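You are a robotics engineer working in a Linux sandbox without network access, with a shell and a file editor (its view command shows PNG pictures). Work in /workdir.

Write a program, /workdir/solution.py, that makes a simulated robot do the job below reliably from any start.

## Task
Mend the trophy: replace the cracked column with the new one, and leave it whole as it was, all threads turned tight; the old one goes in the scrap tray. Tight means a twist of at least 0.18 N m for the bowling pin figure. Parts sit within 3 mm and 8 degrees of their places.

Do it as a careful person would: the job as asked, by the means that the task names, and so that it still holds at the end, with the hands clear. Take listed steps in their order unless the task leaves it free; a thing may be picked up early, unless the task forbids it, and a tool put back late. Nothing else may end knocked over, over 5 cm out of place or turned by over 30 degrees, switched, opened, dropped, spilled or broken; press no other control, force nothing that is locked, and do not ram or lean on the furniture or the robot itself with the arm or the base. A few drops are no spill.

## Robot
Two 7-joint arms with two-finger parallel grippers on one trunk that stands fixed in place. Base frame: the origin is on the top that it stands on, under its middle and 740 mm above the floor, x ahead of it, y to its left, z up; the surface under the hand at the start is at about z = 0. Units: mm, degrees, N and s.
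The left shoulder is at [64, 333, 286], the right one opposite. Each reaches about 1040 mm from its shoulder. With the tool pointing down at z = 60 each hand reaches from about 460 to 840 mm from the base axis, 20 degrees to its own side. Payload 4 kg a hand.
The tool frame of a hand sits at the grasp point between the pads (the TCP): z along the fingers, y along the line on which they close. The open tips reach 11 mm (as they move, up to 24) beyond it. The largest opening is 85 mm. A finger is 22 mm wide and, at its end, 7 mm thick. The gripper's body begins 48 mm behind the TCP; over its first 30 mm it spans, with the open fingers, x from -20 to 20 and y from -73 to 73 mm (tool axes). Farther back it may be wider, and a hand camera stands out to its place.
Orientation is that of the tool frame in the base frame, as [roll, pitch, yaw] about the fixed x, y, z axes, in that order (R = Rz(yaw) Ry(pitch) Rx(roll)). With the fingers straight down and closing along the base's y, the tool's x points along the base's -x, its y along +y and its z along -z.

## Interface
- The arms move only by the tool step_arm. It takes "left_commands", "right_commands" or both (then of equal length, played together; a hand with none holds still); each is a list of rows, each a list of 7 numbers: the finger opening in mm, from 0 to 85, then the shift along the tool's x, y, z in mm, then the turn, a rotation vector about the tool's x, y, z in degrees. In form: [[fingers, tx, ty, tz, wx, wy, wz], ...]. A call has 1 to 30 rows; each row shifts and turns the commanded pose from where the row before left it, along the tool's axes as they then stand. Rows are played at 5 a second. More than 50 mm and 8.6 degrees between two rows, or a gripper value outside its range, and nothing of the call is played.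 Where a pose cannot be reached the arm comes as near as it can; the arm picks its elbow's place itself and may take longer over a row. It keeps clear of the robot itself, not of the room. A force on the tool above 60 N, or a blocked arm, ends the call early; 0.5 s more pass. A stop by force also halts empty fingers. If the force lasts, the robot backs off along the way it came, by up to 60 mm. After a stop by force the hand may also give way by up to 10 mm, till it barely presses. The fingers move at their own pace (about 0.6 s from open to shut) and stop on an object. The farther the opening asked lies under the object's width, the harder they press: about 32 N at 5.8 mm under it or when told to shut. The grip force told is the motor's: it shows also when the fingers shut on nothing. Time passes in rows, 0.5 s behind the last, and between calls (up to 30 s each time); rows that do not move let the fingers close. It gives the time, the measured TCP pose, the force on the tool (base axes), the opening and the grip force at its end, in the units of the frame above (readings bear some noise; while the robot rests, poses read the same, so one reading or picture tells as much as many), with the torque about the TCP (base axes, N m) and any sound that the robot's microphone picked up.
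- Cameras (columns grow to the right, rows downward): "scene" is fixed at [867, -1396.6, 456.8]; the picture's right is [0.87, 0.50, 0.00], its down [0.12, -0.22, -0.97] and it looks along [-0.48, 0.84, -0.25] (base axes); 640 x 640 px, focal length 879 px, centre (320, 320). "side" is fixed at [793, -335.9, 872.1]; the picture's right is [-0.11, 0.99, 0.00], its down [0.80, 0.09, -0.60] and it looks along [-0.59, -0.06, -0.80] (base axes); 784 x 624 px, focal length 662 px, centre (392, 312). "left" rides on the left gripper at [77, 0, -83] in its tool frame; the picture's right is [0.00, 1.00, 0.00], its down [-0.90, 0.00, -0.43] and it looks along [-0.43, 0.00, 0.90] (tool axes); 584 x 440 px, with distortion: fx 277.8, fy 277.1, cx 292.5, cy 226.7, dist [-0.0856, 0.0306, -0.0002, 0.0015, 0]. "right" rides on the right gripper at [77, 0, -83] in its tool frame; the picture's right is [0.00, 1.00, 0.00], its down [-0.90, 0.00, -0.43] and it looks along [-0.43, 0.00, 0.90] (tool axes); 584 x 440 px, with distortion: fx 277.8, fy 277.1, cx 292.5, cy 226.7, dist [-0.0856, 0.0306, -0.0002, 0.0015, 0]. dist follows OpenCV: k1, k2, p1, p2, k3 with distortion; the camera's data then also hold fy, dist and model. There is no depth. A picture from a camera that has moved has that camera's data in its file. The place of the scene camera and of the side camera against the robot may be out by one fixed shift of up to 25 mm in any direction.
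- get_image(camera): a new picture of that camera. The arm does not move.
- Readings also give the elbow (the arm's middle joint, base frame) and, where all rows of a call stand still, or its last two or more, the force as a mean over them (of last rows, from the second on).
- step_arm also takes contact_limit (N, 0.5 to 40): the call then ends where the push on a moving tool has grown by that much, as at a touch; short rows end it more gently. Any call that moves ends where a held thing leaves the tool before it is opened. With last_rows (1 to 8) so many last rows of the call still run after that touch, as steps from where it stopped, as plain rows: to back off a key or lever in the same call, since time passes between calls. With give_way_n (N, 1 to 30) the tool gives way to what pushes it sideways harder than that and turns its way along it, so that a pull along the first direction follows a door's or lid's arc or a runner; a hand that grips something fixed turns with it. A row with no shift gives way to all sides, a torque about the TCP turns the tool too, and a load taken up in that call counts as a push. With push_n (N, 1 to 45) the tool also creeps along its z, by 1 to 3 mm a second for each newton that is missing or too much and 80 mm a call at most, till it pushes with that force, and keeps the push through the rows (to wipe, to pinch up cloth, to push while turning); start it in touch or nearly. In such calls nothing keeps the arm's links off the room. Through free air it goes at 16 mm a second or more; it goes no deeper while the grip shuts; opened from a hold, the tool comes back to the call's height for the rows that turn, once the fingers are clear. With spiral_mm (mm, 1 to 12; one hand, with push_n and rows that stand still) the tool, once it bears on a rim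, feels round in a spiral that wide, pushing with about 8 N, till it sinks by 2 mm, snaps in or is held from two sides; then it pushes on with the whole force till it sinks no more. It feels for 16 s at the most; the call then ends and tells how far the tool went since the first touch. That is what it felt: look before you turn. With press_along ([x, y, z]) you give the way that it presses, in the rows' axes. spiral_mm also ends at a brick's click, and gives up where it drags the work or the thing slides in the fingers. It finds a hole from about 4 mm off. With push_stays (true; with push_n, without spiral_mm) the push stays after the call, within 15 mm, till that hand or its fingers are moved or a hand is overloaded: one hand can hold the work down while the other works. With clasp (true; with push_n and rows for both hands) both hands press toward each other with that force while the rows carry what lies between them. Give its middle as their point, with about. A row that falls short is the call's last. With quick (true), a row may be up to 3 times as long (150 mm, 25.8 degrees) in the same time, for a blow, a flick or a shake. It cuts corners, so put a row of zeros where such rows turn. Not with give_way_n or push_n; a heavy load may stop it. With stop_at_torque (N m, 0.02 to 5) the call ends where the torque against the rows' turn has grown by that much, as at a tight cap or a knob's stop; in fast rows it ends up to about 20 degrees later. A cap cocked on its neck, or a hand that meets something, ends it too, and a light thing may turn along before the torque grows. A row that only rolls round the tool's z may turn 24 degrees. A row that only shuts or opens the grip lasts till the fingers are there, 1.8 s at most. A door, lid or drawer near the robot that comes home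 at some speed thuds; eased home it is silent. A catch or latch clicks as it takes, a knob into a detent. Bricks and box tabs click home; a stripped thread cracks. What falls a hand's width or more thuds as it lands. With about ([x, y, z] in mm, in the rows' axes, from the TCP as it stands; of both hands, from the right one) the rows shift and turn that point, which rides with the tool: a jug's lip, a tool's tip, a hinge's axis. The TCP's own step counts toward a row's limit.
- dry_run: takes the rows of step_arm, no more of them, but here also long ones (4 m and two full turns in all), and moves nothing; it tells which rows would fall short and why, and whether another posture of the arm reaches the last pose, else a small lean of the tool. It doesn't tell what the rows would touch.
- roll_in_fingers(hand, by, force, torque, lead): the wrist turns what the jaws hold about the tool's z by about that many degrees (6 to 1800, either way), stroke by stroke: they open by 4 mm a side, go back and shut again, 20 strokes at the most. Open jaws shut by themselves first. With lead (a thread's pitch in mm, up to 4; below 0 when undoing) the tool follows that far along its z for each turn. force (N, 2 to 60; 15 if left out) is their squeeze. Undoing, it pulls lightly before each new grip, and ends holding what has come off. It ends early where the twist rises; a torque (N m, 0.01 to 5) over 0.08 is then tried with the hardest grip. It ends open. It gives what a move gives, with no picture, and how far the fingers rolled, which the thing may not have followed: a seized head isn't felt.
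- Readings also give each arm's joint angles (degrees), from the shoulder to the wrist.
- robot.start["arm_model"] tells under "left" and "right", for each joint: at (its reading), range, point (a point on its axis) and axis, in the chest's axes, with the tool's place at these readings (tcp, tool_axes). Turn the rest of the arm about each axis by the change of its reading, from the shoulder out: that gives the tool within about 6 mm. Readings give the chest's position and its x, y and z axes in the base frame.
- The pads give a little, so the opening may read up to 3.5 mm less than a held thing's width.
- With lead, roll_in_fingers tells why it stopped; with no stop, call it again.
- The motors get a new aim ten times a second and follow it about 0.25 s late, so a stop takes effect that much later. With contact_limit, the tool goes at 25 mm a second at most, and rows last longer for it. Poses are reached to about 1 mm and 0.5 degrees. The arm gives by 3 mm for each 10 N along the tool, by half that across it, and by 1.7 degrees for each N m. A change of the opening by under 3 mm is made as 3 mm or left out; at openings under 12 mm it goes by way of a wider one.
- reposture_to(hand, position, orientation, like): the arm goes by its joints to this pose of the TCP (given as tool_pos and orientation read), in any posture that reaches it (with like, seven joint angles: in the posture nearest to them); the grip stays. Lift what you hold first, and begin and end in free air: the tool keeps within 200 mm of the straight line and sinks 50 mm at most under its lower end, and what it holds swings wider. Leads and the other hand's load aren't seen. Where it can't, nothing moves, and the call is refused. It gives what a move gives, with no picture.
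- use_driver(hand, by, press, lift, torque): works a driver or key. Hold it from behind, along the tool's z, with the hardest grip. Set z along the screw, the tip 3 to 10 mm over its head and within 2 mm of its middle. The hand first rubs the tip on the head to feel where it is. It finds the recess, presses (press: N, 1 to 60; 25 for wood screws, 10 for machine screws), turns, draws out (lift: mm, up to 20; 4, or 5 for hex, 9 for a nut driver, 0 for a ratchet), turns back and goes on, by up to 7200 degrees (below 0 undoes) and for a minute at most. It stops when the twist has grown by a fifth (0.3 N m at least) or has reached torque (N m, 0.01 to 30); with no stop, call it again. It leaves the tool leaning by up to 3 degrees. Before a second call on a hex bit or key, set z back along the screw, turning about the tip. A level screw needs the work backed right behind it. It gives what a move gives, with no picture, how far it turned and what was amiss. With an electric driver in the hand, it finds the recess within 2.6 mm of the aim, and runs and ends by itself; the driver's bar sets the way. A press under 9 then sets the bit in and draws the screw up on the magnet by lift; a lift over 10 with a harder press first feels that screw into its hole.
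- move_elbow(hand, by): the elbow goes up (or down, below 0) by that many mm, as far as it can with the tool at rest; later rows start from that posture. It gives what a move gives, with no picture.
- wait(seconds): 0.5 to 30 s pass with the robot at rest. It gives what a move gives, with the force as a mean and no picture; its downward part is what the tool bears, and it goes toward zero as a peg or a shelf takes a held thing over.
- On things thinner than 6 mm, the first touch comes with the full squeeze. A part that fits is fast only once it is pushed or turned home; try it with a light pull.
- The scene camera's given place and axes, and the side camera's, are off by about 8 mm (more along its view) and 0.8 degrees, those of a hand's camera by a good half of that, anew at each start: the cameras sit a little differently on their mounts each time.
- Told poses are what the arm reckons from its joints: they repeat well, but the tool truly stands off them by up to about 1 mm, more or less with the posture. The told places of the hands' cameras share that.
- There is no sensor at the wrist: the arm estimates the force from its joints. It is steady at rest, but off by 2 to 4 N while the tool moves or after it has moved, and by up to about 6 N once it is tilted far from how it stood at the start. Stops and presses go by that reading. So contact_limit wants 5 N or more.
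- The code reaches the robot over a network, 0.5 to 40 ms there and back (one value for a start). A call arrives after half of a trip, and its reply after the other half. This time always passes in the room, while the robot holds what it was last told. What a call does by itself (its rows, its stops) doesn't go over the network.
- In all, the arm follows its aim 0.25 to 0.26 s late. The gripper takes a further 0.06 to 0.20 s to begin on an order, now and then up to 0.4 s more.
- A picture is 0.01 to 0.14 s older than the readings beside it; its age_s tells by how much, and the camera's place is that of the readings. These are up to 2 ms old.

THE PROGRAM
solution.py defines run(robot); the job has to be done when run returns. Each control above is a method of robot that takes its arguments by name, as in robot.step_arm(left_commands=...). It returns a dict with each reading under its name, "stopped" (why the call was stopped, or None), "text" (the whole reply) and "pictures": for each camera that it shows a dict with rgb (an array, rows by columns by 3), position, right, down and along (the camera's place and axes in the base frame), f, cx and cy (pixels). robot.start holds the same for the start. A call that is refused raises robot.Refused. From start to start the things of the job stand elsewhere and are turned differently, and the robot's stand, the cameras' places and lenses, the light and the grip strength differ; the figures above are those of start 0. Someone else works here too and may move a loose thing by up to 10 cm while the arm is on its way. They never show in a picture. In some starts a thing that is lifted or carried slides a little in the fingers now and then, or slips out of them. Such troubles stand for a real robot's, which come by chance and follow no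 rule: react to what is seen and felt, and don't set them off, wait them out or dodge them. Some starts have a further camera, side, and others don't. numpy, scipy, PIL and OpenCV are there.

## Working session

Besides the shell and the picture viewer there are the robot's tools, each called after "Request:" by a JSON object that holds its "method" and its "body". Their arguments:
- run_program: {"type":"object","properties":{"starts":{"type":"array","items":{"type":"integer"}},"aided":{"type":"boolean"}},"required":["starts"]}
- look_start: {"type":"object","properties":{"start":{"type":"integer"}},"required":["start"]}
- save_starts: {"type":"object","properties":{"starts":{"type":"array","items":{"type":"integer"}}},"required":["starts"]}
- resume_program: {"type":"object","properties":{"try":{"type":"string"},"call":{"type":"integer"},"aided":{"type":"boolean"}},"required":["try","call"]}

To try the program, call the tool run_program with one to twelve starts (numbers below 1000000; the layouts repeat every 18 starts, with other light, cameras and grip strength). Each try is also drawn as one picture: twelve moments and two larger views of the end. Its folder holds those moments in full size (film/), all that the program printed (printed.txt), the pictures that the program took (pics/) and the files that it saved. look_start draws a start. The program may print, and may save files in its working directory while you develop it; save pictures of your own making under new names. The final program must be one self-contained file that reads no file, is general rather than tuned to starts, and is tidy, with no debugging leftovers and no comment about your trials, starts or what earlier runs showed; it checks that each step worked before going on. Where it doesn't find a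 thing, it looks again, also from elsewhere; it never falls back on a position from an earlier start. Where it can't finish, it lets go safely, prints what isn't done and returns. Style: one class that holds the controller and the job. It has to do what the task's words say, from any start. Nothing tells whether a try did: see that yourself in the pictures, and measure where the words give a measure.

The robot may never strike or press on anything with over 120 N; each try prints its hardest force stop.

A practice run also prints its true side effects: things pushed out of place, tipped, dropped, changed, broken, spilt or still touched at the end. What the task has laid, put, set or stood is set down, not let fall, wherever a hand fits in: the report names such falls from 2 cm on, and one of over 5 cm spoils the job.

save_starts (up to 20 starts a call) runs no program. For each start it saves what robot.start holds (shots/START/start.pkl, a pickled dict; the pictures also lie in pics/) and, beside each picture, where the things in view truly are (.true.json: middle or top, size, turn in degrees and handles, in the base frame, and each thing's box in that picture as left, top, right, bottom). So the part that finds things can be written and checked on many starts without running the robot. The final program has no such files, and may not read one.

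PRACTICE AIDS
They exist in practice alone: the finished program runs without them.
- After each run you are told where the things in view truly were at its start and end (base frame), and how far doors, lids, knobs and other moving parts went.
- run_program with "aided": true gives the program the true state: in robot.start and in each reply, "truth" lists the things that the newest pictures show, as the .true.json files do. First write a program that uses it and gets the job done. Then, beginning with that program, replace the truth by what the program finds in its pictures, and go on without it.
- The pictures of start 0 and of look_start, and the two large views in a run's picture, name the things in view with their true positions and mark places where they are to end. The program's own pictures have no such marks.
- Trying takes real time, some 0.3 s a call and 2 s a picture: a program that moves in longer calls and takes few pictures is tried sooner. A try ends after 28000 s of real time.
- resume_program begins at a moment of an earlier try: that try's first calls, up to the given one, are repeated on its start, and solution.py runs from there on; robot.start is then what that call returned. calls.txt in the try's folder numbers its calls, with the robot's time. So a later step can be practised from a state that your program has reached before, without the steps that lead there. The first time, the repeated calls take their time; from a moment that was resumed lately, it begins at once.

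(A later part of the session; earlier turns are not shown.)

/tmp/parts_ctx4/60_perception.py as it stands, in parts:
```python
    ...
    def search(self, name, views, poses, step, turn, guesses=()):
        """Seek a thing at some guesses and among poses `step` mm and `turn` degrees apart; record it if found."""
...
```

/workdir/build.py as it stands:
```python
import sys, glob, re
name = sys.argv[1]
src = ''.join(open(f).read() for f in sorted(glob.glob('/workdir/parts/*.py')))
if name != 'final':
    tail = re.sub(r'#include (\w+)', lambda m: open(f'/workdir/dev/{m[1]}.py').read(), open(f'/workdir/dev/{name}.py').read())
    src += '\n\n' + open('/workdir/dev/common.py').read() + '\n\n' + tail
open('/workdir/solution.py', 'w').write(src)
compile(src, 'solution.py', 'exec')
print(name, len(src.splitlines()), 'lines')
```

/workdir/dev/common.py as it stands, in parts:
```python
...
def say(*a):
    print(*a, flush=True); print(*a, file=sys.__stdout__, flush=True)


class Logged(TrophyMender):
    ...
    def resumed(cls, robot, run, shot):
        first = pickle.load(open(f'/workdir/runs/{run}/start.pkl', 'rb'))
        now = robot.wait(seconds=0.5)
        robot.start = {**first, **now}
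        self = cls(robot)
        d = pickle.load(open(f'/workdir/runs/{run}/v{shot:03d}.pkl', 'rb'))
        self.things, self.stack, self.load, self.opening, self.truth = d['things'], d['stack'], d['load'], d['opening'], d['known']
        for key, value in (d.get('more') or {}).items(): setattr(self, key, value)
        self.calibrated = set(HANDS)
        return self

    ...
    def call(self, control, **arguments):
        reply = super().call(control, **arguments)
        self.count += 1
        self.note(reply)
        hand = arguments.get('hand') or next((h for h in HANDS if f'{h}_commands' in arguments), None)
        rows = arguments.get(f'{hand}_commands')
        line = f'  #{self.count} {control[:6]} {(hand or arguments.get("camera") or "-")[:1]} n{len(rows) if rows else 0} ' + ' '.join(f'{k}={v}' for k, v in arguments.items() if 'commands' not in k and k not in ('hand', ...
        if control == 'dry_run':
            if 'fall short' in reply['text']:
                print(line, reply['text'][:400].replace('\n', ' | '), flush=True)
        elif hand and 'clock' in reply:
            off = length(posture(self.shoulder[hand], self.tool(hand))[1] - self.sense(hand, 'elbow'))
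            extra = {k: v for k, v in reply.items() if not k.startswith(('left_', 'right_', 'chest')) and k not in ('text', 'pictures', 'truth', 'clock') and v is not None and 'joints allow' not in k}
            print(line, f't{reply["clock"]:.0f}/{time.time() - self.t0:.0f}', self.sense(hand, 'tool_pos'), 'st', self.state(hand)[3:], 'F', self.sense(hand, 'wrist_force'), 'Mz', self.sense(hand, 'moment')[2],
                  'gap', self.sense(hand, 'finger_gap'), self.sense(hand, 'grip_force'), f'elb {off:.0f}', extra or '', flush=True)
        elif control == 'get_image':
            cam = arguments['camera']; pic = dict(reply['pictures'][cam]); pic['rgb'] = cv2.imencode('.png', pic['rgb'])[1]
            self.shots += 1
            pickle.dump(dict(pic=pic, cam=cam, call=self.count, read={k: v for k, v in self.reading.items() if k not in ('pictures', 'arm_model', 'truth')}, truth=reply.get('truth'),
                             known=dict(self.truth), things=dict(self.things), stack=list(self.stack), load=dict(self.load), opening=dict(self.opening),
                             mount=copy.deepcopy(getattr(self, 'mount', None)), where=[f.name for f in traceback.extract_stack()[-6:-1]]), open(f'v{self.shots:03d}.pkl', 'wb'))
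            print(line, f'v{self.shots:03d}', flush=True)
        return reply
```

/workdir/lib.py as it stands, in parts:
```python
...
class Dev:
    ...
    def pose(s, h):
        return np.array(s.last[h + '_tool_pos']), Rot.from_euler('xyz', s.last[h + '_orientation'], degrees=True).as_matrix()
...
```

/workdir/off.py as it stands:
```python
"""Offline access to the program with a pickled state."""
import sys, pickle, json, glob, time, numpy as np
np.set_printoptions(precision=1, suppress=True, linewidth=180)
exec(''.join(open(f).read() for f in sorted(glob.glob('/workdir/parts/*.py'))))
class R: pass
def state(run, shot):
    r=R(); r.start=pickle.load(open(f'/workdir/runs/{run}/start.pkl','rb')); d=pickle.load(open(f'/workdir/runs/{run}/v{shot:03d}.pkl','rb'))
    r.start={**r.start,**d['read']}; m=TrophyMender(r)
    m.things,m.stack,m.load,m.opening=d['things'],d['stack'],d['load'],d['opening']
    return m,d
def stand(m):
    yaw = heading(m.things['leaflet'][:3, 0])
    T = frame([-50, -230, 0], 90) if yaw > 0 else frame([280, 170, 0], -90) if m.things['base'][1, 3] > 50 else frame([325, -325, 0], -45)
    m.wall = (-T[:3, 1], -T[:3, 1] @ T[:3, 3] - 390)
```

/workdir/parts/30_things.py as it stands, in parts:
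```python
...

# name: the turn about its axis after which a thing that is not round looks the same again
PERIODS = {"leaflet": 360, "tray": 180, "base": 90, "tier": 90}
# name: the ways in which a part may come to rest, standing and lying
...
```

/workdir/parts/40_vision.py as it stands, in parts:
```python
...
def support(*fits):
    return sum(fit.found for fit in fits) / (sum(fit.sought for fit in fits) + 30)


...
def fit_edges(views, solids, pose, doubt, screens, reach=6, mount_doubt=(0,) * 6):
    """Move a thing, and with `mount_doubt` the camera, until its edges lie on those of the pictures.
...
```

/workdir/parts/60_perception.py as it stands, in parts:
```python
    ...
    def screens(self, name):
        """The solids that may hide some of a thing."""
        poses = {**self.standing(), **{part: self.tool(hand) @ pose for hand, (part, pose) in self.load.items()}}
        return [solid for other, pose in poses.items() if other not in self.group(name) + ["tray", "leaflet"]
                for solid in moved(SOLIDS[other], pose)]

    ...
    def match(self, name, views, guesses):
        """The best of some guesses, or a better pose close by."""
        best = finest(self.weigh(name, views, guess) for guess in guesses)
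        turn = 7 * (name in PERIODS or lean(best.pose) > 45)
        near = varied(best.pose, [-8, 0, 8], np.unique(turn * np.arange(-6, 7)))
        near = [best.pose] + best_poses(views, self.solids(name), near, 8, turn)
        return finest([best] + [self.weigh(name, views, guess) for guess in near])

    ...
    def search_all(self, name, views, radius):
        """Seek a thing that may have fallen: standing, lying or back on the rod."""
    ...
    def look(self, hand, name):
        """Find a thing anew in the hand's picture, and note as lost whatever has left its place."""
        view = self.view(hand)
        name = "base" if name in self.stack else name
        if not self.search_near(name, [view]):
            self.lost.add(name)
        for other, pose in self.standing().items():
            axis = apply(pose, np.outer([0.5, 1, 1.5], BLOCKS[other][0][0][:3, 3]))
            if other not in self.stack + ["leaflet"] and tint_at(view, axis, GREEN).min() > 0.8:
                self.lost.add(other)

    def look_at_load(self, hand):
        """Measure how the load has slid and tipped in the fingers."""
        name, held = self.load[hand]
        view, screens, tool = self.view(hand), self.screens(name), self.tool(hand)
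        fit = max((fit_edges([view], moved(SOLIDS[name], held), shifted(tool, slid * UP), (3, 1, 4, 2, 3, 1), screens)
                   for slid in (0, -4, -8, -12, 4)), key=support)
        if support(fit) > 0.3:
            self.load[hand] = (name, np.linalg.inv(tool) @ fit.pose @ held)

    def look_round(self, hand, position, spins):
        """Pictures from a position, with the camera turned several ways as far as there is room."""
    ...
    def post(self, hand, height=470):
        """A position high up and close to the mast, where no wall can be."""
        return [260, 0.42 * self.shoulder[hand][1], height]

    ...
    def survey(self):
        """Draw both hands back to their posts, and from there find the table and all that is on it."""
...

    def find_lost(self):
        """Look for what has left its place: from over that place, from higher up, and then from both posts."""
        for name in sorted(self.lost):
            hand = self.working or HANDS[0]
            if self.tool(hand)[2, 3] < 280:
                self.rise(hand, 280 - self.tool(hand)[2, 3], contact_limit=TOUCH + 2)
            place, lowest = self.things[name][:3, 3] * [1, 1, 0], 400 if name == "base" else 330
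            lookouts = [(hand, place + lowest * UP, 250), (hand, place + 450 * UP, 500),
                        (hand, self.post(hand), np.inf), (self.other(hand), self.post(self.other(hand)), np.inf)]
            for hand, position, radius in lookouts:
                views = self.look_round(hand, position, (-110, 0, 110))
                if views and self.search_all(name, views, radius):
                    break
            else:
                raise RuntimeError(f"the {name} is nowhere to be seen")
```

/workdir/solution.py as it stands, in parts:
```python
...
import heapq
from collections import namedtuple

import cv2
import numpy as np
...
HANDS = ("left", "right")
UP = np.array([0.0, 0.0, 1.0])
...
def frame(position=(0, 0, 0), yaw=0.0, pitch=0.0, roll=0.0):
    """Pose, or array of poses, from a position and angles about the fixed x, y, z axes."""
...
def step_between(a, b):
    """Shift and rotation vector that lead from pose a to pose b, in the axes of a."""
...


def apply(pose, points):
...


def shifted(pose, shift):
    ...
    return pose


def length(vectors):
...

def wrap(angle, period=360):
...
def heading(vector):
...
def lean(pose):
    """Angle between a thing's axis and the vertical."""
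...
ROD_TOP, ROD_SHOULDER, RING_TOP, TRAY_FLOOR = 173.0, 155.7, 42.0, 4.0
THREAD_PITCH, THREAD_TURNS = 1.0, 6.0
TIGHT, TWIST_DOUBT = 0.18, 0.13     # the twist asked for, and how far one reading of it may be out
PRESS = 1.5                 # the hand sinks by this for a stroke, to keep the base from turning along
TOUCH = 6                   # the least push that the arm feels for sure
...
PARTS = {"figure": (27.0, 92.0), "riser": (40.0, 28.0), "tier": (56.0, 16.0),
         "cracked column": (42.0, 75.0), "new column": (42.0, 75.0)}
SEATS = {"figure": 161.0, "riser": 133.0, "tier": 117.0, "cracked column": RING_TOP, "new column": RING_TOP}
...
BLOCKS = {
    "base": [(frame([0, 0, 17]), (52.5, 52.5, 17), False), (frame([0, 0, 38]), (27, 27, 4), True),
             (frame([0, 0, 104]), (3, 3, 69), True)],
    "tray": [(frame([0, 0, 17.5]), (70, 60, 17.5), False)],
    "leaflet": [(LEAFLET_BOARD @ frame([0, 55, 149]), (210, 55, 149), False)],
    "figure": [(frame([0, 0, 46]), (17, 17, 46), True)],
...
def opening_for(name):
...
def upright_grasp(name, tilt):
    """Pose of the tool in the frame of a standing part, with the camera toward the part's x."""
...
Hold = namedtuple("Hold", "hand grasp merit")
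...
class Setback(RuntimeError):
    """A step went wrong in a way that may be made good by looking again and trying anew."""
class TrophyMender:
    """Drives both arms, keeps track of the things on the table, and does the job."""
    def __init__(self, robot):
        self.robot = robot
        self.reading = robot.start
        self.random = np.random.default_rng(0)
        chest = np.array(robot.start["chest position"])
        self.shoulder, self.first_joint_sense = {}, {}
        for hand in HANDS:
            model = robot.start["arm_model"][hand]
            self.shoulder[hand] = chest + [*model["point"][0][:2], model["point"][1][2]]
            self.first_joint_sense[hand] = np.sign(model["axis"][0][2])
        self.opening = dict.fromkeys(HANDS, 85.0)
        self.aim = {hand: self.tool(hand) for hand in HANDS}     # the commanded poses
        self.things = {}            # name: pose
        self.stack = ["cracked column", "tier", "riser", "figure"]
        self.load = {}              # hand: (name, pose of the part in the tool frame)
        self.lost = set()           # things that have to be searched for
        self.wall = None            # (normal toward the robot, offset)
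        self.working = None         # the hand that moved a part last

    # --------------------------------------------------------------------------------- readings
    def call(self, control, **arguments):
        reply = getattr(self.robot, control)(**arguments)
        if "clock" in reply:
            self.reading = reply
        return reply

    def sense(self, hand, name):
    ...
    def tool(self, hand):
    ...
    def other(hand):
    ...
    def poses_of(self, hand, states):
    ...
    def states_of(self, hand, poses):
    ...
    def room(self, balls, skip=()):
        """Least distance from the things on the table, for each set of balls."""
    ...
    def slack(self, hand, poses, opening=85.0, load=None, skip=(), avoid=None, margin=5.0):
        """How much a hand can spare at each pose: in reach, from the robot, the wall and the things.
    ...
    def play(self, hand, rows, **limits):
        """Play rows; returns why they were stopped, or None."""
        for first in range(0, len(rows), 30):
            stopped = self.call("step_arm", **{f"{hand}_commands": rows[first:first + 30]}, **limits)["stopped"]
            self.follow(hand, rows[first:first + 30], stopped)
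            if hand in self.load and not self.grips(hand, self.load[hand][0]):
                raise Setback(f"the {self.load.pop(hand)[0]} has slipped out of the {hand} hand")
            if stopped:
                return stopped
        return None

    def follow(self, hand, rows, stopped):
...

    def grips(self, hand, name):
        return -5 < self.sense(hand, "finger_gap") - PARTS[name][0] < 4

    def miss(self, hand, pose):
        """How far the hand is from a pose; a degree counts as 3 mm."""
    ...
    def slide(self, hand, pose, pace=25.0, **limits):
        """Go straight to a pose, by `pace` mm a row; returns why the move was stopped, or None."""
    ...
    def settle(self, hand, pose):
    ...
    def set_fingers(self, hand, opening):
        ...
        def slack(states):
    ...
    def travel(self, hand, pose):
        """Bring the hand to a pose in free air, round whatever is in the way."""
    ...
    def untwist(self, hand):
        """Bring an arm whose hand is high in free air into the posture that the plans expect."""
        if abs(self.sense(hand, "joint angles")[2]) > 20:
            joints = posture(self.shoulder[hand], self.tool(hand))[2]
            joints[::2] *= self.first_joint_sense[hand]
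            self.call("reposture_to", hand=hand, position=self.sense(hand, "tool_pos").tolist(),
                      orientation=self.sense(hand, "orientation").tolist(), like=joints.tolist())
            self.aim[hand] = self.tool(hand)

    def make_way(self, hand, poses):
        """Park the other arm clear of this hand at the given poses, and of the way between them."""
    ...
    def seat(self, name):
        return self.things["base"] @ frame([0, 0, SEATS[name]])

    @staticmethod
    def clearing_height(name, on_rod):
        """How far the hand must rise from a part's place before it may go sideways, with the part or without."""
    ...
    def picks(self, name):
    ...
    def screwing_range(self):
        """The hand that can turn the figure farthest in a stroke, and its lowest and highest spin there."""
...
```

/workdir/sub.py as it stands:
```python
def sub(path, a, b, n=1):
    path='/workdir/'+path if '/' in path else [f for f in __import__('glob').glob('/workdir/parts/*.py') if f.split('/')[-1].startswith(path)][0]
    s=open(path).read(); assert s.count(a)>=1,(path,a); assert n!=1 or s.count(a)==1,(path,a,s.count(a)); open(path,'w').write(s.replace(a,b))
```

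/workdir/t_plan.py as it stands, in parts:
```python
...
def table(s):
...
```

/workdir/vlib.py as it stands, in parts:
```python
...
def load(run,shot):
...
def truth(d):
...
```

```bash
cd /workdir; cat > parts/80_job.py <<'EOF'

    # ------------------------------------------------------------------------- taking and placing

    def in_tray(self, points):
        return (abs(apply(np.linalg.inv(self.things["tray"]), points))[:, :2] < [70, 60]).all(1)

    def where(self, name):
        return "rod" if name in self.stack else "tray" if self.in_tray([self.things[name][:3, 3]])[0] else "aside"

    def rise(self, hand, height, **limits):
        return self.slide(hand, shifted(self.aim[hand], height * UP), **limits)

    def draw_back(self, hand, height):
        """Let go of what has not been lifted, and go straight up to a height as far as there is room."""
        if hand not in self.load and self.opening[hand] == 0:
            self.set_fingers(hand, np.clip(self.sense(hand, "finger_gap") + 18, 45, 85))
        rises = np.arange(20, height - self.aim[hand][2, 3], 20)
        if len(rises):
            free = np.cumprod(self.slack(hand, frame(np.outer(rises, UP)) @ self.aim[hand], skip=BLOCKS) > -3)
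            self.rise(hand, 20 * free.sum(), contact_limit=TOUCH + 4)

    def check_place(self, hand, name, expected):
        """Look at a thing, and see that it still is about where the plan has it."""
        self.look(hand, name)
        if self.lost:
            raise Setback(f"the {min(self.lost)} is not where it was")
        step = step_between(expected, self.things[name])
        if length(step[:3]) > 12 or length(step[3:]) > 12:
            raise Setback(f"the {name} has been moved")

    def reach_for(self, hand, name, grasp):
        """Bring the open hand round a part, by sight."""
        expected = self.things[name]
        height = self.clearing_height(name, name in self.stack)
        self.set_fingers(hand, opening_for(name))
        self.travel(hand, shifted(expected @ grasp, height * UP))
        self.check_place(hand, name, expected)
        self.settle(hand, shifted(self.things[name] @ grasp, height * UP))
        if self.slide(hand, self.things[name] @ grasp, contact_limit=TOUCH + 2):
            raise Setback(f"the {hand} hand touched something on its way down to the {name}")
        self.check_place(hand, name, self.things[name])
        self.settle(hand, self.things[name] @ grasp)

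    def grip(self, hand, name):
        self.set_fingers(hand, 0)
        if not -5 < self.sense(hand, "finger_gap") - PARTS[name][0] < 4:
            raise Setback(f"the {name} is not squarely between the fingers")

    def lift(self, hand, name, grasp):
        """Lift the gripped part clear; where it holds fast, go back and return False."""
        start, height = self.aim[hand], self.clearing_height(name, name in self.stack)
        self.load[hand] = (name, np.linalg.inv(grasp))
        if self.rise(hand, 8, pace=1.6, contact_limit=TOUCH) or self.rise(hand, height - 8, contact_limit=TOUCH + 2):
            self.slide(hand, start, contact_limit=TOUCH + 2)
            del self.load[hand]
            return False
        if name in self.stack:
            self.stack.remove(name)
        return True

    def let_go(self, hand, name):
        self.set_fingers(hand, opening_for(name))
        self.rise(hand, self.clearing_height(name, name in self.stack))

    def holding(self, hand, place):
        """The tool's pose that brings its load to a place."""
        return place @ np.linalg.inv(self.load[hand][1])

    def lower(self, hand, goal):
        """Go down to a pose and gently a little beyond; returns how far above it the hand stays."""
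        if self.tool(hand)[2, 3] < goal[2, 3] + 7 or not self.slide(hand, shifted(goal, 4 * UP), contact_limit=TOUCH + 2):
            self.slide(hand, shifted(goal, -5 * UP), pace=1.2, contact_limit=TOUCH)
        return self.tool(hand)[2, 3] - goal[2, 3]

    def thread_on(self, hand, place):
        """Let the load down the rod, feeling for the hole wherever it bears; returns how high it stays."""
        seat = place[2, 3]
        goal = self.holding(hand, place)
        for level in [level for level in (ROD_TOP, ROD_SHOULDER) if level > seat] + [seat]:
            passed = 2.5 if level == seat else -3.3
            for tries in range(4):
                step = shifted(goal, (level - seat) * UP)
                if self.tool(hand)[2, 3] - step[2, 3] < min(passed, 0) or self.lower(hand, step) < passed:
                    break
                if tries == 3:
                    return self.tool(hand)[2, 3] - goal[2, 3]
                self.play(hand, [[0] * 7] * 2, push_n=8, spiral_mm=3 + tries, press_along=(-goal[2, :3]).tolist())
                self.aim[hand] = self.tool(hand)
                goal = shifted(goal, (self.tool(hand)[:3, 3] - goal[:3, 3]) * [1, 1, 0])
        return self.tool(hand)[2, 3] - goal[2, 3]

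    def put(self, name, plan):
        """Carry the load to its place, set it down there and let go."""
        hand, anchor = plan.hand, {"rod": "base", "tray": "tray"}.get(plan.where)
        height = self.clearing_height(name, plan.where == "rod")
        place = plan.place
        self.travel(hand, shifted(self.holding(hand, place), height * UP))
        self.look_at_load(hand)
        if anchor:
            expected = self.things[anchor]
            self.check_place(hand, anchor, expected)
            place = self.things[anchor] @ np.linalg.inv(expected) @ place
        self.settle(hand, shifted(self.holding(hand, place), height * UP))
        short = self.thread_on(hand, place) if plan.where == "rod" else self.lower(hand, self.holding(hand, place))
        if short > 3:
            self.rise(hand, height - short)
            raise Setback(f"something keeps the {name} {short:.0f} mm above its place")
        del self.load[hand]
        self.things[name] = place
        if plan.where == "rod":
            self.stack.append(name)
        self.let_go(hand, name)
        self.check_place(hand, name, place)

    def move(self, name, target):
        """Take a part, or carry on with it, toward "rod", "tray" or "aside"."""
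        if self.load:
            (hand, (_, pose)), = self.load.items()
            plan = self.plan_move(name, target, [Hold(hand, np.linalg.inv(pose), 0)])
            self.begin_with(hand, (plan.place @ plan.grasp)[None])
        else:
            plan = self.plan_move(name, target, self.picks(name))
            self.begin_with(plan.hand, np.array([self.things[name], plan.place]) @ plan.grasp)
            self.reach_for(plan.hand, name, plan.grasp)
            self.grip(plan.hand, name)
            if not self.lift(plan.hand, name, plan.grasp):
                raise Setback(f"the {name} did not come up")
        self.put(name, plan)

    def begin_with(self, hand, poses):
        """Get a hand ready to work at some poses."""
        self.working = hand
        if hand not in self.mount:
            self.calibrate(hand)
        self.make_way(hand, poses)

    # ----------------------------------------------------------------------------------- screwing

    def over_figure(self, hand, spin):
        """The pose for turning the figure."""
        state = self.states_of(hand, self.seat("figure") @ upright_grasp("figure", 0))
        return self.poses_of(hand, [*state[:3], spin, 0])

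    def roll(self, hand, turn, pace, lead=0.0, press=0.0):
        """Turn the hand left about its own axis, rising by `lead` mm a turn, after sinking by `press` mm."""
        count = int(abs(turn) / pace) + 1
        rows = [[self.opening[hand], 0, 0, -lead * turn / 360 / count, 0, 0, -turn / count]] * count
        if self.play(hand, [[self.opening[hand], 0, 0, press, 0, 0, 0]] * bool(press) + rows):
            raise Setback(f"the {hand} hand was stopped in its turn")

    def begin_screwing(self, hand, spin):
        self.begin_with(hand, self.over_figure(hand, spin)[None])
        self.things["figure"] = self.seat("figure")
        self.reach_for(hand, "figure", np.linalg.inv(self.seat("figure")) @ self.over_figure(hand, spin))

    def stroke(self, hand, spin, turn, pace=12):
        """Wind the open hand back to a spin, centre it by sight, grip the figure and turn it left.

        The hand presses down a little meanwhile, so that the base stays put.
        """
        self.roll(hand, spin - self.state(hand)[3], 12)
        self.check_place(hand, "base", self.things["base"])
        self.settle(hand, self.over_figure(hand, spin))
        self.grip(hand, "figure")
        self.turns_out = max(self.turns_out + turn / 360, 0)
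        self.roll(hand, turn, pace, THREAD_PITCH, PRESS)
        self.things["figure"] = self.seat("figure")

    def unscrew(self):
        """Turn the figure off its thread and lift it."""
        hand, low, high = self.screwing_range()
        self.begin_screwing(hand, low)
        self.tight = False
        while self.turns_out < 3 * THREAD_TURNS:
            self.stroke(hand, low, *((high - low, 12) if self.turns_out else (24, 4)))
            if self.turns_out > THREAD_TURNS + 0.2 and self.lift(hand, "figure", upright_grasp("figure", 0)):
                return
            self.set_fingers(hand, opening_for("figure"))
        raise RuntimeError("the figure does not come off its thread")

    def screw(self):
        """Turn the figure down its thread in long strokes, and then tight."""
        hand, low, high = self.screwing_range()
        self.turns_out = min(self.turns_out, THREAD_TURNS)
        self.begin_screwing(hand, high)
        while self.turns_out > 0.11:
            left = 360 * (self.turns_out - 0.1)
            self.stroke(hand, high, -left / np.ceil(left / (high - low)))
            self.set_fingers(hand, opening_for("figure"))
        self.tighten(hand, (low + high) / 2)
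        self.let_go(hand, "figure")
        self.check_place(hand, "base", self.things["base"])

    def tighten(self, hand, spin):
        """Go on in short strokes until the twist, felt as the fingers let go, is surely tight."""
        twists = []
        while not self.tight:
            if len(twists) > 80:
                raise RuntimeError("the figure does not get tight")
            self.stroke(hand, spin, -13, pace=4)
            held = self.sense(hand, "moment")[2]
            self.set_fingers(hand, opening_for("figure"))
            twists.append(held - self.sense(hand, "moment")[2])
            self.tight = any(np.mean(twists[-last:]) - TWIST_DOUBT / np.sqrt(last) > TIGHT for last in range(2, len(twists) + 1))

    # ------------------------------------------------------------------------------------ the job

    def stack_is_right(self):
        """Whether all that is on the rod may stay there."""
        skew = wrap(heading(self.things["tier"][:3, 0]) - heading(self.things["base"][:3, 0]), 90)
        return self.stack == WHOLE[:len(self.stack)] and not ("tier" in self.stack and abs(skew) > 6)

    def next_part(self):
        """The part that has to be moved next, if any."""
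        if self.load:
            return self.load[self.working][0]
        if not self.stack_is_right():
            return self.stack[-1]
        if self.where("cracked column") != "tray":
            return "cracked column"
        return WHOLE[len(self.stack)] if self.stack != WHOLE else None

    def target(self, name):
        if name == "cracked column":
            return "tray"
        return "rod" if self.stack_is_right() and self.stack + [name] == WHOLE[:len(self.stack) + 1] else "aside"

    def advance(self):
        """Do the next step that the job needs; returns False when there is none."""
        name = self.next_part()
        if self.wall is None:
            self.survey()
        elif self.lost:
            self.find_lost(min(self.lost))
        elif name == "figure" and name in self.stack:
            self.unscrew()
        elif name:
            self.move(name, self.target(name))
        elif not self.tight:
            self.screw()
        else:
            return False
        return True

    def left_to_do(self):
        undone = [f"the {name} is not on the trophy" for name in WHOLE if name not in self.stack]
        undone += ["the cracked column is not in the scrap tray"] * (self.where("cracked column") != "tray")
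        undone += ["the tier is askew"] * (self.stack == WHOLE and not self.stack_is_right())
        return undone + ["the figure is not tight"] * (not self.tight)

    def withdraw(self):
        """Set down what is still held, and bring the hand clear."""
        for _ in range(3):
            with suppress(RuntimeError):
                self.draw_back(self.working, 300 if self.load else 420)
            with suppress(RuntimeError):
                if not self.load:
                    return
                self.lost.clear()
                self.move(self.next_part(), "aside")

    def mend(self):
        try:
            for _ in range(50):
                try:
                    if not self.advance():
                        break
                except Setback as setback:
                    print(f"Trying again: {setback}.")
                    with suppress(Setback):
                        self.draw_back(self.working, 300)
        except RuntimeError as trouble:
            print(f"Giving up: {trouble}.")
        self.withdraw()
        print("Not done: " + "; ".join(self.left_to_do()) + "." if self.left_to_do() else "The trophy is mended.")
EOF
cat > parts/90_run.py <<'EOF'


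def run(robot):
    TrophyMender(robot).mend()
EOF
python3 - <<'EOF'
from sub import sub
sub('10','from collections import namedtuple\n','from collections import namedtuple\nfrom contextlib import suppress\n')
sub('30','\n# name: the turn about','WHOLE = ["new column", "tier", "riser", "figure"]      # what the rod is to bear, from below\n\n# name: the turn about')
sub('50','''        self.working = None         # the hand that moved a part last
''','''        self.working = HANDS[0]     # the hand that was used last
        self.turns_out = 0.0        # how far the figure has been turned off its seat
        self.tight = True
''')
sub('50','''        reply = getattr(self.robot, control)(**arguments)
''','''        try:
            reply = getattr(self.robot, control)(**arguments)
        except self.robot.Refused as refusal:
            raise Setback(f"{control} was refused ({refusal})") from refusal
''')
sub('50','''            if hand in self.load and not self.grips(hand, self.load[hand][0]):
                raise Setback(f"the {self.load.pop(hand)[0]} has slipped out of the {hand} hand")
            if stopped:
                return stopped
        return None
''','''            if hand in self.load and ("left the tool" in (stopped or "") or self.sense(hand, "finger_gap") < 8.5):
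                self.note_slip(hand)
            if stopped:
                return stopped
        return None

    def note_slip(self, hand):
        name, held = self.load.pop(hand)
        self.things[name] = self.tool(hand) @ held
        self.stack = [part for part in self.stack if part != name]
        self.lost.add(name)
        self.set_fingers(hand, opening_for(name))
        raise Setback(f"the {name} has slipped out of the {hand} hand")
''')
sub('50','''    def grips(self, hand, name):
        return -5 < self.sense(hand, "finger_gap") - PARTS[name][0] < 4

''','')
sub('50','''            self.call("reposture_to", hand=hand, position=self.sense(hand, "tool_pos").tolist(),
                      orientation=self.sense(hand, "orientation").tolist(), like=joints.tolist())
''','''            with suppress(Setback):
                self.call("reposture_to", hand=hand, position=self.sense(hand, "tool_pos").tolist(),
                          orientation=self.sense(hand, "orientation").tolist(), like=joints.tolist())
''')
sub('70','''        return self.things["base"] @ frame([0, 0, SEATS[name]])
''','''        raised = THREAD_PITCH * min(self.turns_out, THREAD_TURNS) * (name == "figure")
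        return self.things["base"] @ frame([0, 0, SEATS[name] + raised])
''')
s=open('parts/60_perception.py').read(); i=s.index('    def find_lost(self):')
open('parts/60_perception.py','w').write(s[:i]+'''    def find_lost(self, name):
        """Look for what has left its place: from over that place, from higher up, and then from both posts."""
        first, second = self.working, self.other(self.working)
        place = self.things[name][:3, 3] * [1, 1, 0]
        for hand, position, radius in ((first, place + (400 if name == "base" else 330) * UP, 250), (first, place + 470 * UP, 500),
                                       (first, self.post(first), np.inf), (second, self.post(second), np.inf)):
            views = self.look_round(hand, position, (-110, 0, 110))
            if views and self.search_all(name, views, radius):
                return
        raise RuntimeError(f"the {name} is nowhere to be seen")
''')
sub('60','''            self.lost.add(name)
        for other''','''            self.lost.add(name)
        elif name == "base" and "tier" in self.stack:
            fit = fit_edges([view], SOLIDS["tier"], self.things["tier"], (1, 1, 1, 0, 0, 2), self.screens("tier"))
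            if support(fit) > 0.4:
                self.things["tier"] = frame(self.seat("tier")[:3, 3], heading(fit.pose[:3, 0]))
        for other''')
sub('60','for slid in (0, -4, -8, -12, 4))','for slid in range(4, -21, -4))')
sub('./off.py','class R: pass','class R:\n    class Refused(Exception): pass')
sub('dev/common.py',"mount=copy.deepcopy(getattr(self, 'mount', None)),","more={k: copy.deepcopy(getattr(self, k)) for k in ('mount', 'wall', 'lost', 'working', 'turns_out', 'tight')},")
sub('dev/common.py',"        self.calibrated = set(HANDS)\n","        self.table = Table(*pickle.load(open(f'/workdir/runs/{run}/table.pkl', 'rb')))\n")
EOF
cat > dev/watchlib.py <<'EOF'
class Watch(Logged):
    def error(self, name, pose):
        if name not in self.seen: return 'unseen'
        t = self.raw.get(name)
        mid = apply(pose, [[0, 0, PARTS[name][1] / 2 if name in PARTS else 0]])[0]
        true = np.array(t['centre']) if name in PARTS else self.truth[name][:3, 3]
        e = mid - true
        if length(e) > 3.5: self.big.append((self.shots, name, e.round().tolist()))
        return f"err {e} yaw {wrap(heading(pose[:3, 0]) - heading(self.truth[name][:3, 0]), PERIODS.get(name, 1e-3)):.1f} tilt {lean(pose):.1f}/{t.get('tilt') if t else ''}"

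    big = []

    def accept(self, name, match):
        ok = super().accept(name, match)
        print(f'   SEE {name} {match.merit:.2f}', self.error(name, match.pose), flush=True)
        return ok

    def look(self, hand, name):
        super().look(hand, name)
        if name in self.stack + ['base'] and 'tier' in self.stack: print('   tier', self.error('tier', self.things['tier']))

    def look_at_load(self, hand):
        name, before = self.load[hand]
        super().look_at_load(hand)
        print('   LOAD', name, step_between(before, self.load[hand][1]), self.error(name, self.tool(hand) @ self.load[hand][1]), flush=True)

    def map_table(self, views):
        super().map_table(views)
        pickle.dump(tuple(self.table), open('table.pkl', 'wb'))

    def calibrate(self, hand):
        super().calibrate(hand)
        print('   MOUNT', hand, step_between(np.eye(4), self.mount[hand]), self.error('base', self.things['base']))

    def plan_move(self, name, target, picks):
        plan = super().plan_move(name, target, picks)
        print('PLAN', name, target, plan.hand, round(float(self.states_of(plan.hand, plan.place @ plan.grasp)[4])), plan.where, plan.place[:3, 3], flush=True)
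        return plan

    def finish(self):
        try:
            self.mend()
        except (Exception, SystemExit):
            print(traceback.format_exc()); say('CRASH', traceback.format_exc()[-300:])
        self.call('get_image', camera='scene')
        for t in self.raw.values(): print('END', t['name'], t['centre'], t['yaw'], t['tilt'], flush=True)
        for line in open('log.txt'):
            if line.startswith(('Trying', 'Giving', 'Not done')): print(line.strip()[:150], file=sys.__stdout__)
EOF
cat > dev/watch.py <<'EOF'
#include watchlib
def run(robot):
    Watch(robot).finish()
EOF
python3 build.py watch; python3 -m pyflakes solution.py 2>&1 | head
```

```text
watch 1509 lines
python3.13: No module named pyflakes
```

Request:
{"method": "run_program", "body": {"starts": [43,44,45,46,47,48], "aided": true}}

```text
start 43: the program ran to its end; ended at 698 s after 379 calls; force stops 0; side effects: none; picture: runs/018_start43/film.png
truly, at the start (base frame, mm): trophy base middle [179.0, 210.0, 86.0], turned -148.0 degrees; column ring middle [179.0, 210.0, 38.0], turned -148.0 degrees; column middle [29.0, 96.0, 38.0], turned -3.0 degrees; marble tier middle [179.0, 210.0, 125.0], turned -148.0 degrees; trophy riser middle [179.0, 210.0, 147.0], turned -148.0 degrees; bowling pin figure middle [179.0, 210.0, 207.0], turned -148.0 degrees; cracked column middle [179.0, 210.0, 79.0], turned -148.0 degrees; scrap tray top [120.0, -190.0, 4.0], turned -90.0 degrees; trophy leaflet middle [499.0, 185.0, 133.0], turned -106.0 degrees
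truly, at the end (base frame, mm): trophy base middle [179.0, 209.0, 86.0], turned -148.0 degrees; column ring middle [179.0, 209.0, 38.0], turned -151.0 degrees; column middle [179.0, 209.0, 79.0], turned -49.0 degrees; marble tier middle [179.0, 210.0, 125.0], turned -148.0 degrees; trophy riser middle [179.0, 210.0, 147.0], turned -149.0 degrees; bowling pin figure middle [179.0, 209.0, 207.0], turned -100.0 degrees; cracked column middle [120.0, -191.0, 42.0], turned -123.0 degrees; scrap tray top [120.0, -190.0, 4.0], turned -90.0 degrees; trophy leaflet middle [499.0, 185.0, 133.0], turned -106.0 degrees

start 44: the program ran to its end; ended at 668 s after 389 calls; force stops 0; side effects: none; picture: runs/018_start44/film.png
truly, at the start (base frame, mm): trophy base middle [186.0, 169.0, 86.0], turned -104.0 degrees; column ring middle [186.0, 169.0, 38.0], turned -104.0 degrees; column middle [25.0, 163.0, 38.0], turned -174.0 degrees; marble tier middle [186.0, 169.0, 125.0], turned -104.0 degrees; trophy riser middle [186.0, 169.0, 147.0], turned -104.0 degrees; bowling pin figure middle [186.0, 169.0, 207.0], turned -104.0 degrees; cracked column middle [186.0, 169.0, 79.0], turned -104.0 degrees; scrap tray top [70.0, -190.0, 4.0], turned -90.0 degrees; trophy leaflet middle [415.0, 282.0, 133.0], turned -99.0 degrees
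truly, at the end (base frame, mm): trophy base middle [185.0, 165.0, 86.0], turned -104.0 degrees; column ring middle [184.0, 165.0, 38.0], turned -104.0 degrees; column middle [184.0, 166.0, 79.0], turned 167.0 degrees; marble tier middle [184.0, 165.0, 125.0], turned -105.0 degrees; trophy riser middle [184.0, 165.0, 147.0], turned -105.0 degrees; bowling pin figure middle [185.0, 165.0, 207.0], turned -105.0 degrees; cracked column middle [73.0, -191.0, 42.0], turned -29.0 degrees; scrap tray top [70.0, -190.0, 4.0], turned -90.0 degrees; trophy leaflet middle [415.0, 282.0, 133.0], turned -99.0 degrees; scrap tray middle [70.0, -190.0, 18.0], turned -90.0 degrees

start 45: the program ran to its end; ended at 634 s after 363 calls; force stops 0; side effects: none; picture: runs/018_start45/film.png
truly, at the start (base frame, mm): trophy base middle [124.0, 194.0, 86.0], turned -80.0 degrees; column ring middle [124.0, 194.0, 38.0], turned -80.0 degrees; column middle [145.0, -6.0, 38.0], turned 46.0 degrees; marble tier middle [124.0, 194.0, 125.0], turned -80.0 degrees; trophy riser middle [124.0, 194.0, 147.0], turned -80.0 degrees; bowling pin figure middle [124.0, 194.0, 207.0], turned -80.0 degrees; cracked column middle [124.0, 194.0, 79.0], turned -80.0 degrees; scrap tray top [120.0, -140.0, 4.0], turned -90.0 degrees; trophy leaflet middle [427.0, 268.0, 133.0], turned -79.0 degrees; scrap tray middle [120.0, -140.0, 18.0], turned -90.0 degrees
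truly, at the end (base frame, mm): trophy base middle [123.0, 192.0, 86.0], turned -81.0 degrees; column ring middle [123.0, 192.0, 38.0], turned -81.0 degrees; column middle [123.0, 191.0, 79.0], turned 53.0 degrees; marble tier middle [123.0, 192.0, 125.0], turned -82.0 degrees; trophy riser middle [123.0, 192.0, 147.0], turned -82.0 degrees; bowling pin figure middle [123.0, 192.0, 207.0], turned -40.0 degrees; cracked column middle [120.0, -141.0, 42.0], turned -75.0 degrees; scrap tray top [120.0, -140.0, 4.0], turned -90.0 degrees; trophy leaflet middle [427.0, 268.0, 133.0], turned -79.0 degrees

start 46: the program ran to its end; ended at 674 s after 406 calls; force stops 0; side effects: none; picture: runs/018_start46/film.png
truly, at the start (base frame, mm): trophy base middle [235.0, -156.0, 86.0], turned -87.0 degrees; column ring middle [235.0, -156.0, 38.0], turned -87.0 degrees; column middle [295.0, -409.0, 38.0], turned -94.0 degrees; marble tier middle [235.0, -156.0, 125.0], turned -87.0 degrees; trophy riser middle [235.0, -156.0, 147.0], turned -87.0 degrees; bowling pin figure middle [235.0, -156.0, 207.0], turned -87.0 degrees; cracked column middle [235.0, -156.0, 79.0], turned -87.0 degrees; scrap tray top [396.0, -509.0, 4.0], turned -45.0 degrees; trophy leaflet middle [451.0, -49.0, 133.0], turned -48.0 degrees; scrap tray middle [396.0, -509.0, 18.0], turned -45.0 degrees
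truly, at the end (base frame, mm): trophy base middle [235.0, -159.0, 86.0], turned -85.0 degrees; column ring middle [235.0, -159.0, 38.0], turned -85.0 degrees; column middle [235.0, -159.0, 79.0], turned -87.0 degrees; marble tier middle [235.0, -159.0, 125.0], turned -85.0 degrees; trophy riser middle [235.0, -159.0, 147.0], turned -85.0 degrees; bowling pin figure middle [235.0, -159.0, 207.0], turned -50.0 degrees; cracked column middle [396.0, -509.0, 42.0], turned -165.0 degrees; scrap tray top [396.0, -509.0, 4.0], turned -45.0 degrees; trophy leaflet middle [451.0, -49.0, 133.0], turned -48.0 degrees; scrap tray middle [396.0, -509.0, 18.0], turned -45.0 degrees
Trying again: the riser did not come up.

start 47: the program ran to its end; ended at 691 s after 395 calls; force stops 0; side effects: none; picture: runs/018_start47/film.png
truly, at the start (base frame, mm): trophy base middle [211.0, -182.0, 86.0], turned -88.0 degrees; column ring middle [211.0, -182.0, 38.0], turned -88.0 degrees; column middle [2.0, -149.0, 38.0], turned -93.0 degrees; marble tier middle [211.0, -182.0, 125.0], turned -88.0 degrees; trophy riser middle [211.0, -182.0, 147.0], turned -88.0 degrees; bowling pin figure middle [211.0, -182.0, 207.0], turned -88.0 degrees; cracked column middle [211.0, -182.0, 79.0], turned -88.0 degrees; scrap tray top [325.0, -438.0, 4.0], turned -45.0 degrees; trophy leaflet middle [258.0, 81.0, 133.0], turned -41.0 degrees; scrap tray middle [325.0, -438.0, 18.0], turned -45.0 degrees
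truly, at the end (base frame, mm): trophy base middle [211.0, -182.0, 86.0], turned -89.0 degrees; column ring middle [211.0, -182.0, 38.0], turned -89.0 degrees; column middle [211.0, -182.0, 79.0], turned -94.0 degrees; marble tier middle [212.0, -182.0, 125.0], turned -89.0 degrees; trophy riser middle [212.0, -182.0, 147.0], turned -88.0 degrees; bowling pin figure middle [211.0, -182.0, 207.0], turned -38.0 degrees; cracked column middle [325.0, -438.0, 42.0], turned -165.0 degrees; scrap tray top [325.0, -438.0, 4.0], turned -45.0 degrees; scrap tray middle [325.0, -438.0, 18.0], turned -45.0 degrees; trophy leaflet middle [258.0, 81.0, 133.0], turned -41.0 degrees
Trying again: the new column has been moved.

start 48: the program ran to its end; ended at 648 s after 360 calls; force stops 0; side effects: none; picture: runs/018_start48/film.png
truly, at the start (base frame, mm): trophy base middle [226.0, -362.0, 86.0], turned 57.0 degrees; column ring middle [226.0, -362.0, 38.0], turned 57.0 degrees; column middle [128.0, -246.0, 38.0], turned -18.0 degrees; marble tier middle [226.0, -362.0, 125.0], turned 57.0 degrees; trophy riser middle [226.0, -362.0, 147.0], turned 57.0 degrees; bowling pin figure middle [226.0, -362.0, 207.0], turned 57.0 degrees; cracked column middle [226.0, -362.0, 79.0], turned 57.0 degrees; scrap tray top [180.0, 40.0, 4.0], turned 90.0 degrees; scrap tray middle [180.0, 40.0, 18.0], turned 90.0 degrees
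truly, at the end (base frame, mm): trophy base middle [226.0, -362.0, 86.0], turned 58.0 degrees; column ring middle [226.0, -361.0, 38.0], turned 58.0 degrees; column middle [225.0, -362.0, 79.0], turned -42.0 degrees; marble tier middle [226.0, -362.0, 125.0], turned 59.0 degrees; trophy riser middle [226.0, -362.0, 147.0], turned 58.0 degrees; bowling pin figure middle [226.0, -362.0, 207.0], turned 5.0 degrees; cracked column middle [181.0, 41.0, 42.0], turned 151.0 degrees; scrap tray top [180.0, 40.0, 4.0], turned 90.0 degrees
```

```bash
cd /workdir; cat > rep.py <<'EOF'
import sys,glob,re,numpy as np
for d in sorted(glob.glob(f'/workdir/runs/{sys.argv[1]}*')):
    L=open(d+'/log.txt').read().split('\n'); out=[]
    see=[(float(m[2]),m[1],i) for i,l in enumerate(L) if (m:=re.match(r'   SEE (.*?) (\d\.\d\d)',l))]
    low=sorted(see)[:2]
    errs=[(np.array(m[2].split(),float),m[1],i) for i,l in enumerate(L) if (m:=re.match(r'   (?:SEE|LOAD) ([a-z ]+).*?err \[(.*?)\]',l))]
    first=next((i for i,l in enumerate(L) if 'MOUNT' in l),0)
    big=[f'{n.strip()}@{i}:{np.abs(e).max():.1f}' for e,n,i in errs if i>first and np.abs(e).max()>2.6]
    mz=[(int(m[1]),float(m[2]),float(m[3])) for l in L if (m:=re.search(r' n(\d+) .* Mz (\S+) gap (\S+)',l))]
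    tw=[round(a[1]-b[1],2) for a,b in zip(mz,mz[1:]) if a[0]==5 and a[2]<32 and b[0]==1 and b[2]>40]
    sp=[re.search(r"\] *(\{.*)?$|elb \d+ (.*)",l) for l in L if 'spiral_mm' in l]
    print(d[-7:],'low',[f'{n}@{i}:{m}' for m,n,i in low],'big',big,'spirals',len(sp),'twists',tw[-9:],'plans',''.join(l.split(' [')[0].split()[-3][0] for l in L if l.startswith('PLAN')))
    for i,l in enumerate(L):
        if l.startswith(('Trying','Giving','Not done','Trace')): print('     ',i,l[:140])
EOF
python3 rep.py 018; grep -h spiral_mm runs/018*/log.txt | sed 's/press_along=\[[^]]*\]//' | cut -c1-330; grep -B6 -A2 "Trying" runs/018_start46/log.txt | cut -c1-260
```

```text
start43 low ['base@264:0.87', 'new column@18:0.89'] big ['base@223:6.7', 'base@224:7.4', 'base@225:5.2'] spirals 2 twists [0.06, 0.11, 0.2, 0.37] plans llllrrrl
start44 low ['base@306:0.86', 'base@24:0.89'] big ['base@248:6.1', 'base@249:6.2', 'base@250:3.8'] spirals 1 twists [0.04, -0.01, 0.17, 0.35, 0.47] plans lllllrrr
start45 low ['cracked column@214:0.93', 'base@173:0.96'] big [] spirals 2 twists [0.02, -0.01, 0.08, 0.18, 0.34, 0.41] plans llllllll
start46 low ['base@218:0.95', 'base@39:0.97'] big ['base@201:4.6', 'base@202:4.7', 'base@203:3.2'] spirals 0 twists [-0.04, 0.23, 0.22, 0.31, 0.65] plans lllrrrrrl
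      306 Trying again: the riser did not come up.
start47 low ['new column@17:0.93', 'base@197:0.95'] big ['base@197:3.6', 'base@198:3.9', 'new column@236:10.6'] spirals 0 twists [0.01, 0.06, 0.1, 0.19, 0.28, 0.31] plans lllrlrlll
      241 Trying again: the new column has been moved.
start48 low ['base@26:0.8', 'base@25:0.82'] big [] spirals 2 twists [0.06, 0.08, 0.19, 0.26, 0.49] plans rrrrrrrr
  #221 step_a r n2 push_n=8 spiral_mm=3  t429/745 [181.1 208.8 154.7] st [-74.7 -29.9] F [-2.   0.8 -0.1] Mz 0.09 gap 41.0 43.4 elb 42 {'the right tool went since the first touch': [0.5, 1.4, -80.5]}
  #270 step_a r n2 push_n=8 spiral_mm=3  t502/857 [178.7 209.7 159.1] st [-46.1   0.2] F [-0.9 -1.  -0.3] Mz 0.05 gap 40.0 43.7 elb 17 {'stopped': 'stopped in row 2 (right hand): it sank and bears again, or is held from two sides; the commanded pose is now the measured one', 'the right tool went since the first touch': [0.0, -0.
  #197 step_a l n2 push_n=8 spiral_mm=3  t360/636 [187.4 164.6 137.6] st [ -6.4 -29.5] F [-2.5 -2.5  0.3] Mz -0.26 gap 40.8 43.9 elb 28 {'the left tool went since the first touch': [-1.2, 0.7, -79.8]}
  #201 step_a l n2 push_n=8 spiral_mm=3  t361/642 [125.7 191.  141.2] st [ 30.2 -29.1] F [ 1. -1.  2.] Mz 0.0 gap 42.0 39.3 elb 58 {'the left tool went since the first touch': [-0.7, 1.2, -77.3]}
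  #226 step_a l n2 push_n=8 spiral_mm=3  t400/717 [123.6 190.5 143.3] st [-14.7 -20. ] F [2.7 0.3 1.8] Mz 0.2 gap 56.1 38.4 elb 63 {'stopped': 'stopped in row 2 (left hand): it sank and bears again, or is held from two sides; the commanded pose is now the measured one', 'the left tool went since the first touch': [0.3, 2.2, -38.
  #199 step_a r n2 push_n=8 spiral_mm=3  t369/606 [ 229.8 -360.4  137.8] st [ 22.7 -40.7] F [ 1.9 -0.6  1.8] Mz 0.03 gap 41.9 36.7 elb 11 {'the right tool went since the first touch': [-0.9, -0.4, -80.0]}
  #268 step_a r n2 push_n=8 spiral_mm=3  t482/799 [ 225.6 -361.1  218.2] st [-21.    0.9] F [ 1.6 -7.1  6.4] Mz 0.02 gap 26.0 37.8 elb 5 {'the right tool went since the first touch': [-0.4, 0.7, 0.1]}
  #262 step_a r n3 contact_limit=8 t435/703 [ 382.3 -279.9   26.8] st [  6.3 -10.2] F [-0.4 -0.2  3.8] Mz -0.01 gap 58.0 0.1 elb 13 
  #263 get_im r n0  v057
   SEE riser 1.40 err [-0.   0.3  0. ] yaw -0.0 tilt 0.0/0
  #264 step_a r n1  t436/706 [ 382.4 -279.9   27.1] st [  6.3 -10.1] F [-0.3 -0.1  4. ] Mz -0.02 gap 38.5 40.4 elb 13 
  #265 step_a r n6 contact_limit=6 t438/709 [ 382.9 -280.2   33.4] st [  6.4 -10.1] F [0.7 1.1 1.2] Mz 0.0 gap 38.5 40.6 elb 14 {'stopped': "stopped in row 6 (right hand): the force on the tool changed by as much as was asked; the commanded pose now lies on th
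  #266 step_a r n1 contact_limit=8 t439/710 [ 382.3 -280.4   27.1] st [  6.4 -10.2] F [0.8 0.6 1.1] Mz 0.02 gap 38.5 40.5 elb 14 
Trying again: the riser did not come up.
  #267 step_a r n1  t440/711 [ 382.8 -280.2   27.1] st [  6.4 -10.2] F [-0.1  1.5  0.9] Mz 0.03 gap 56.7 0.1 elb 12 
  #268 step_a r n11 contact_limit=10 t451/719 [ 383.5 -280.6  286.9] st [  6.5 -10.1] F [ 0.7  2.  -1.3] Mz -0.14 gap 56.7 0.1 elb 3 
```

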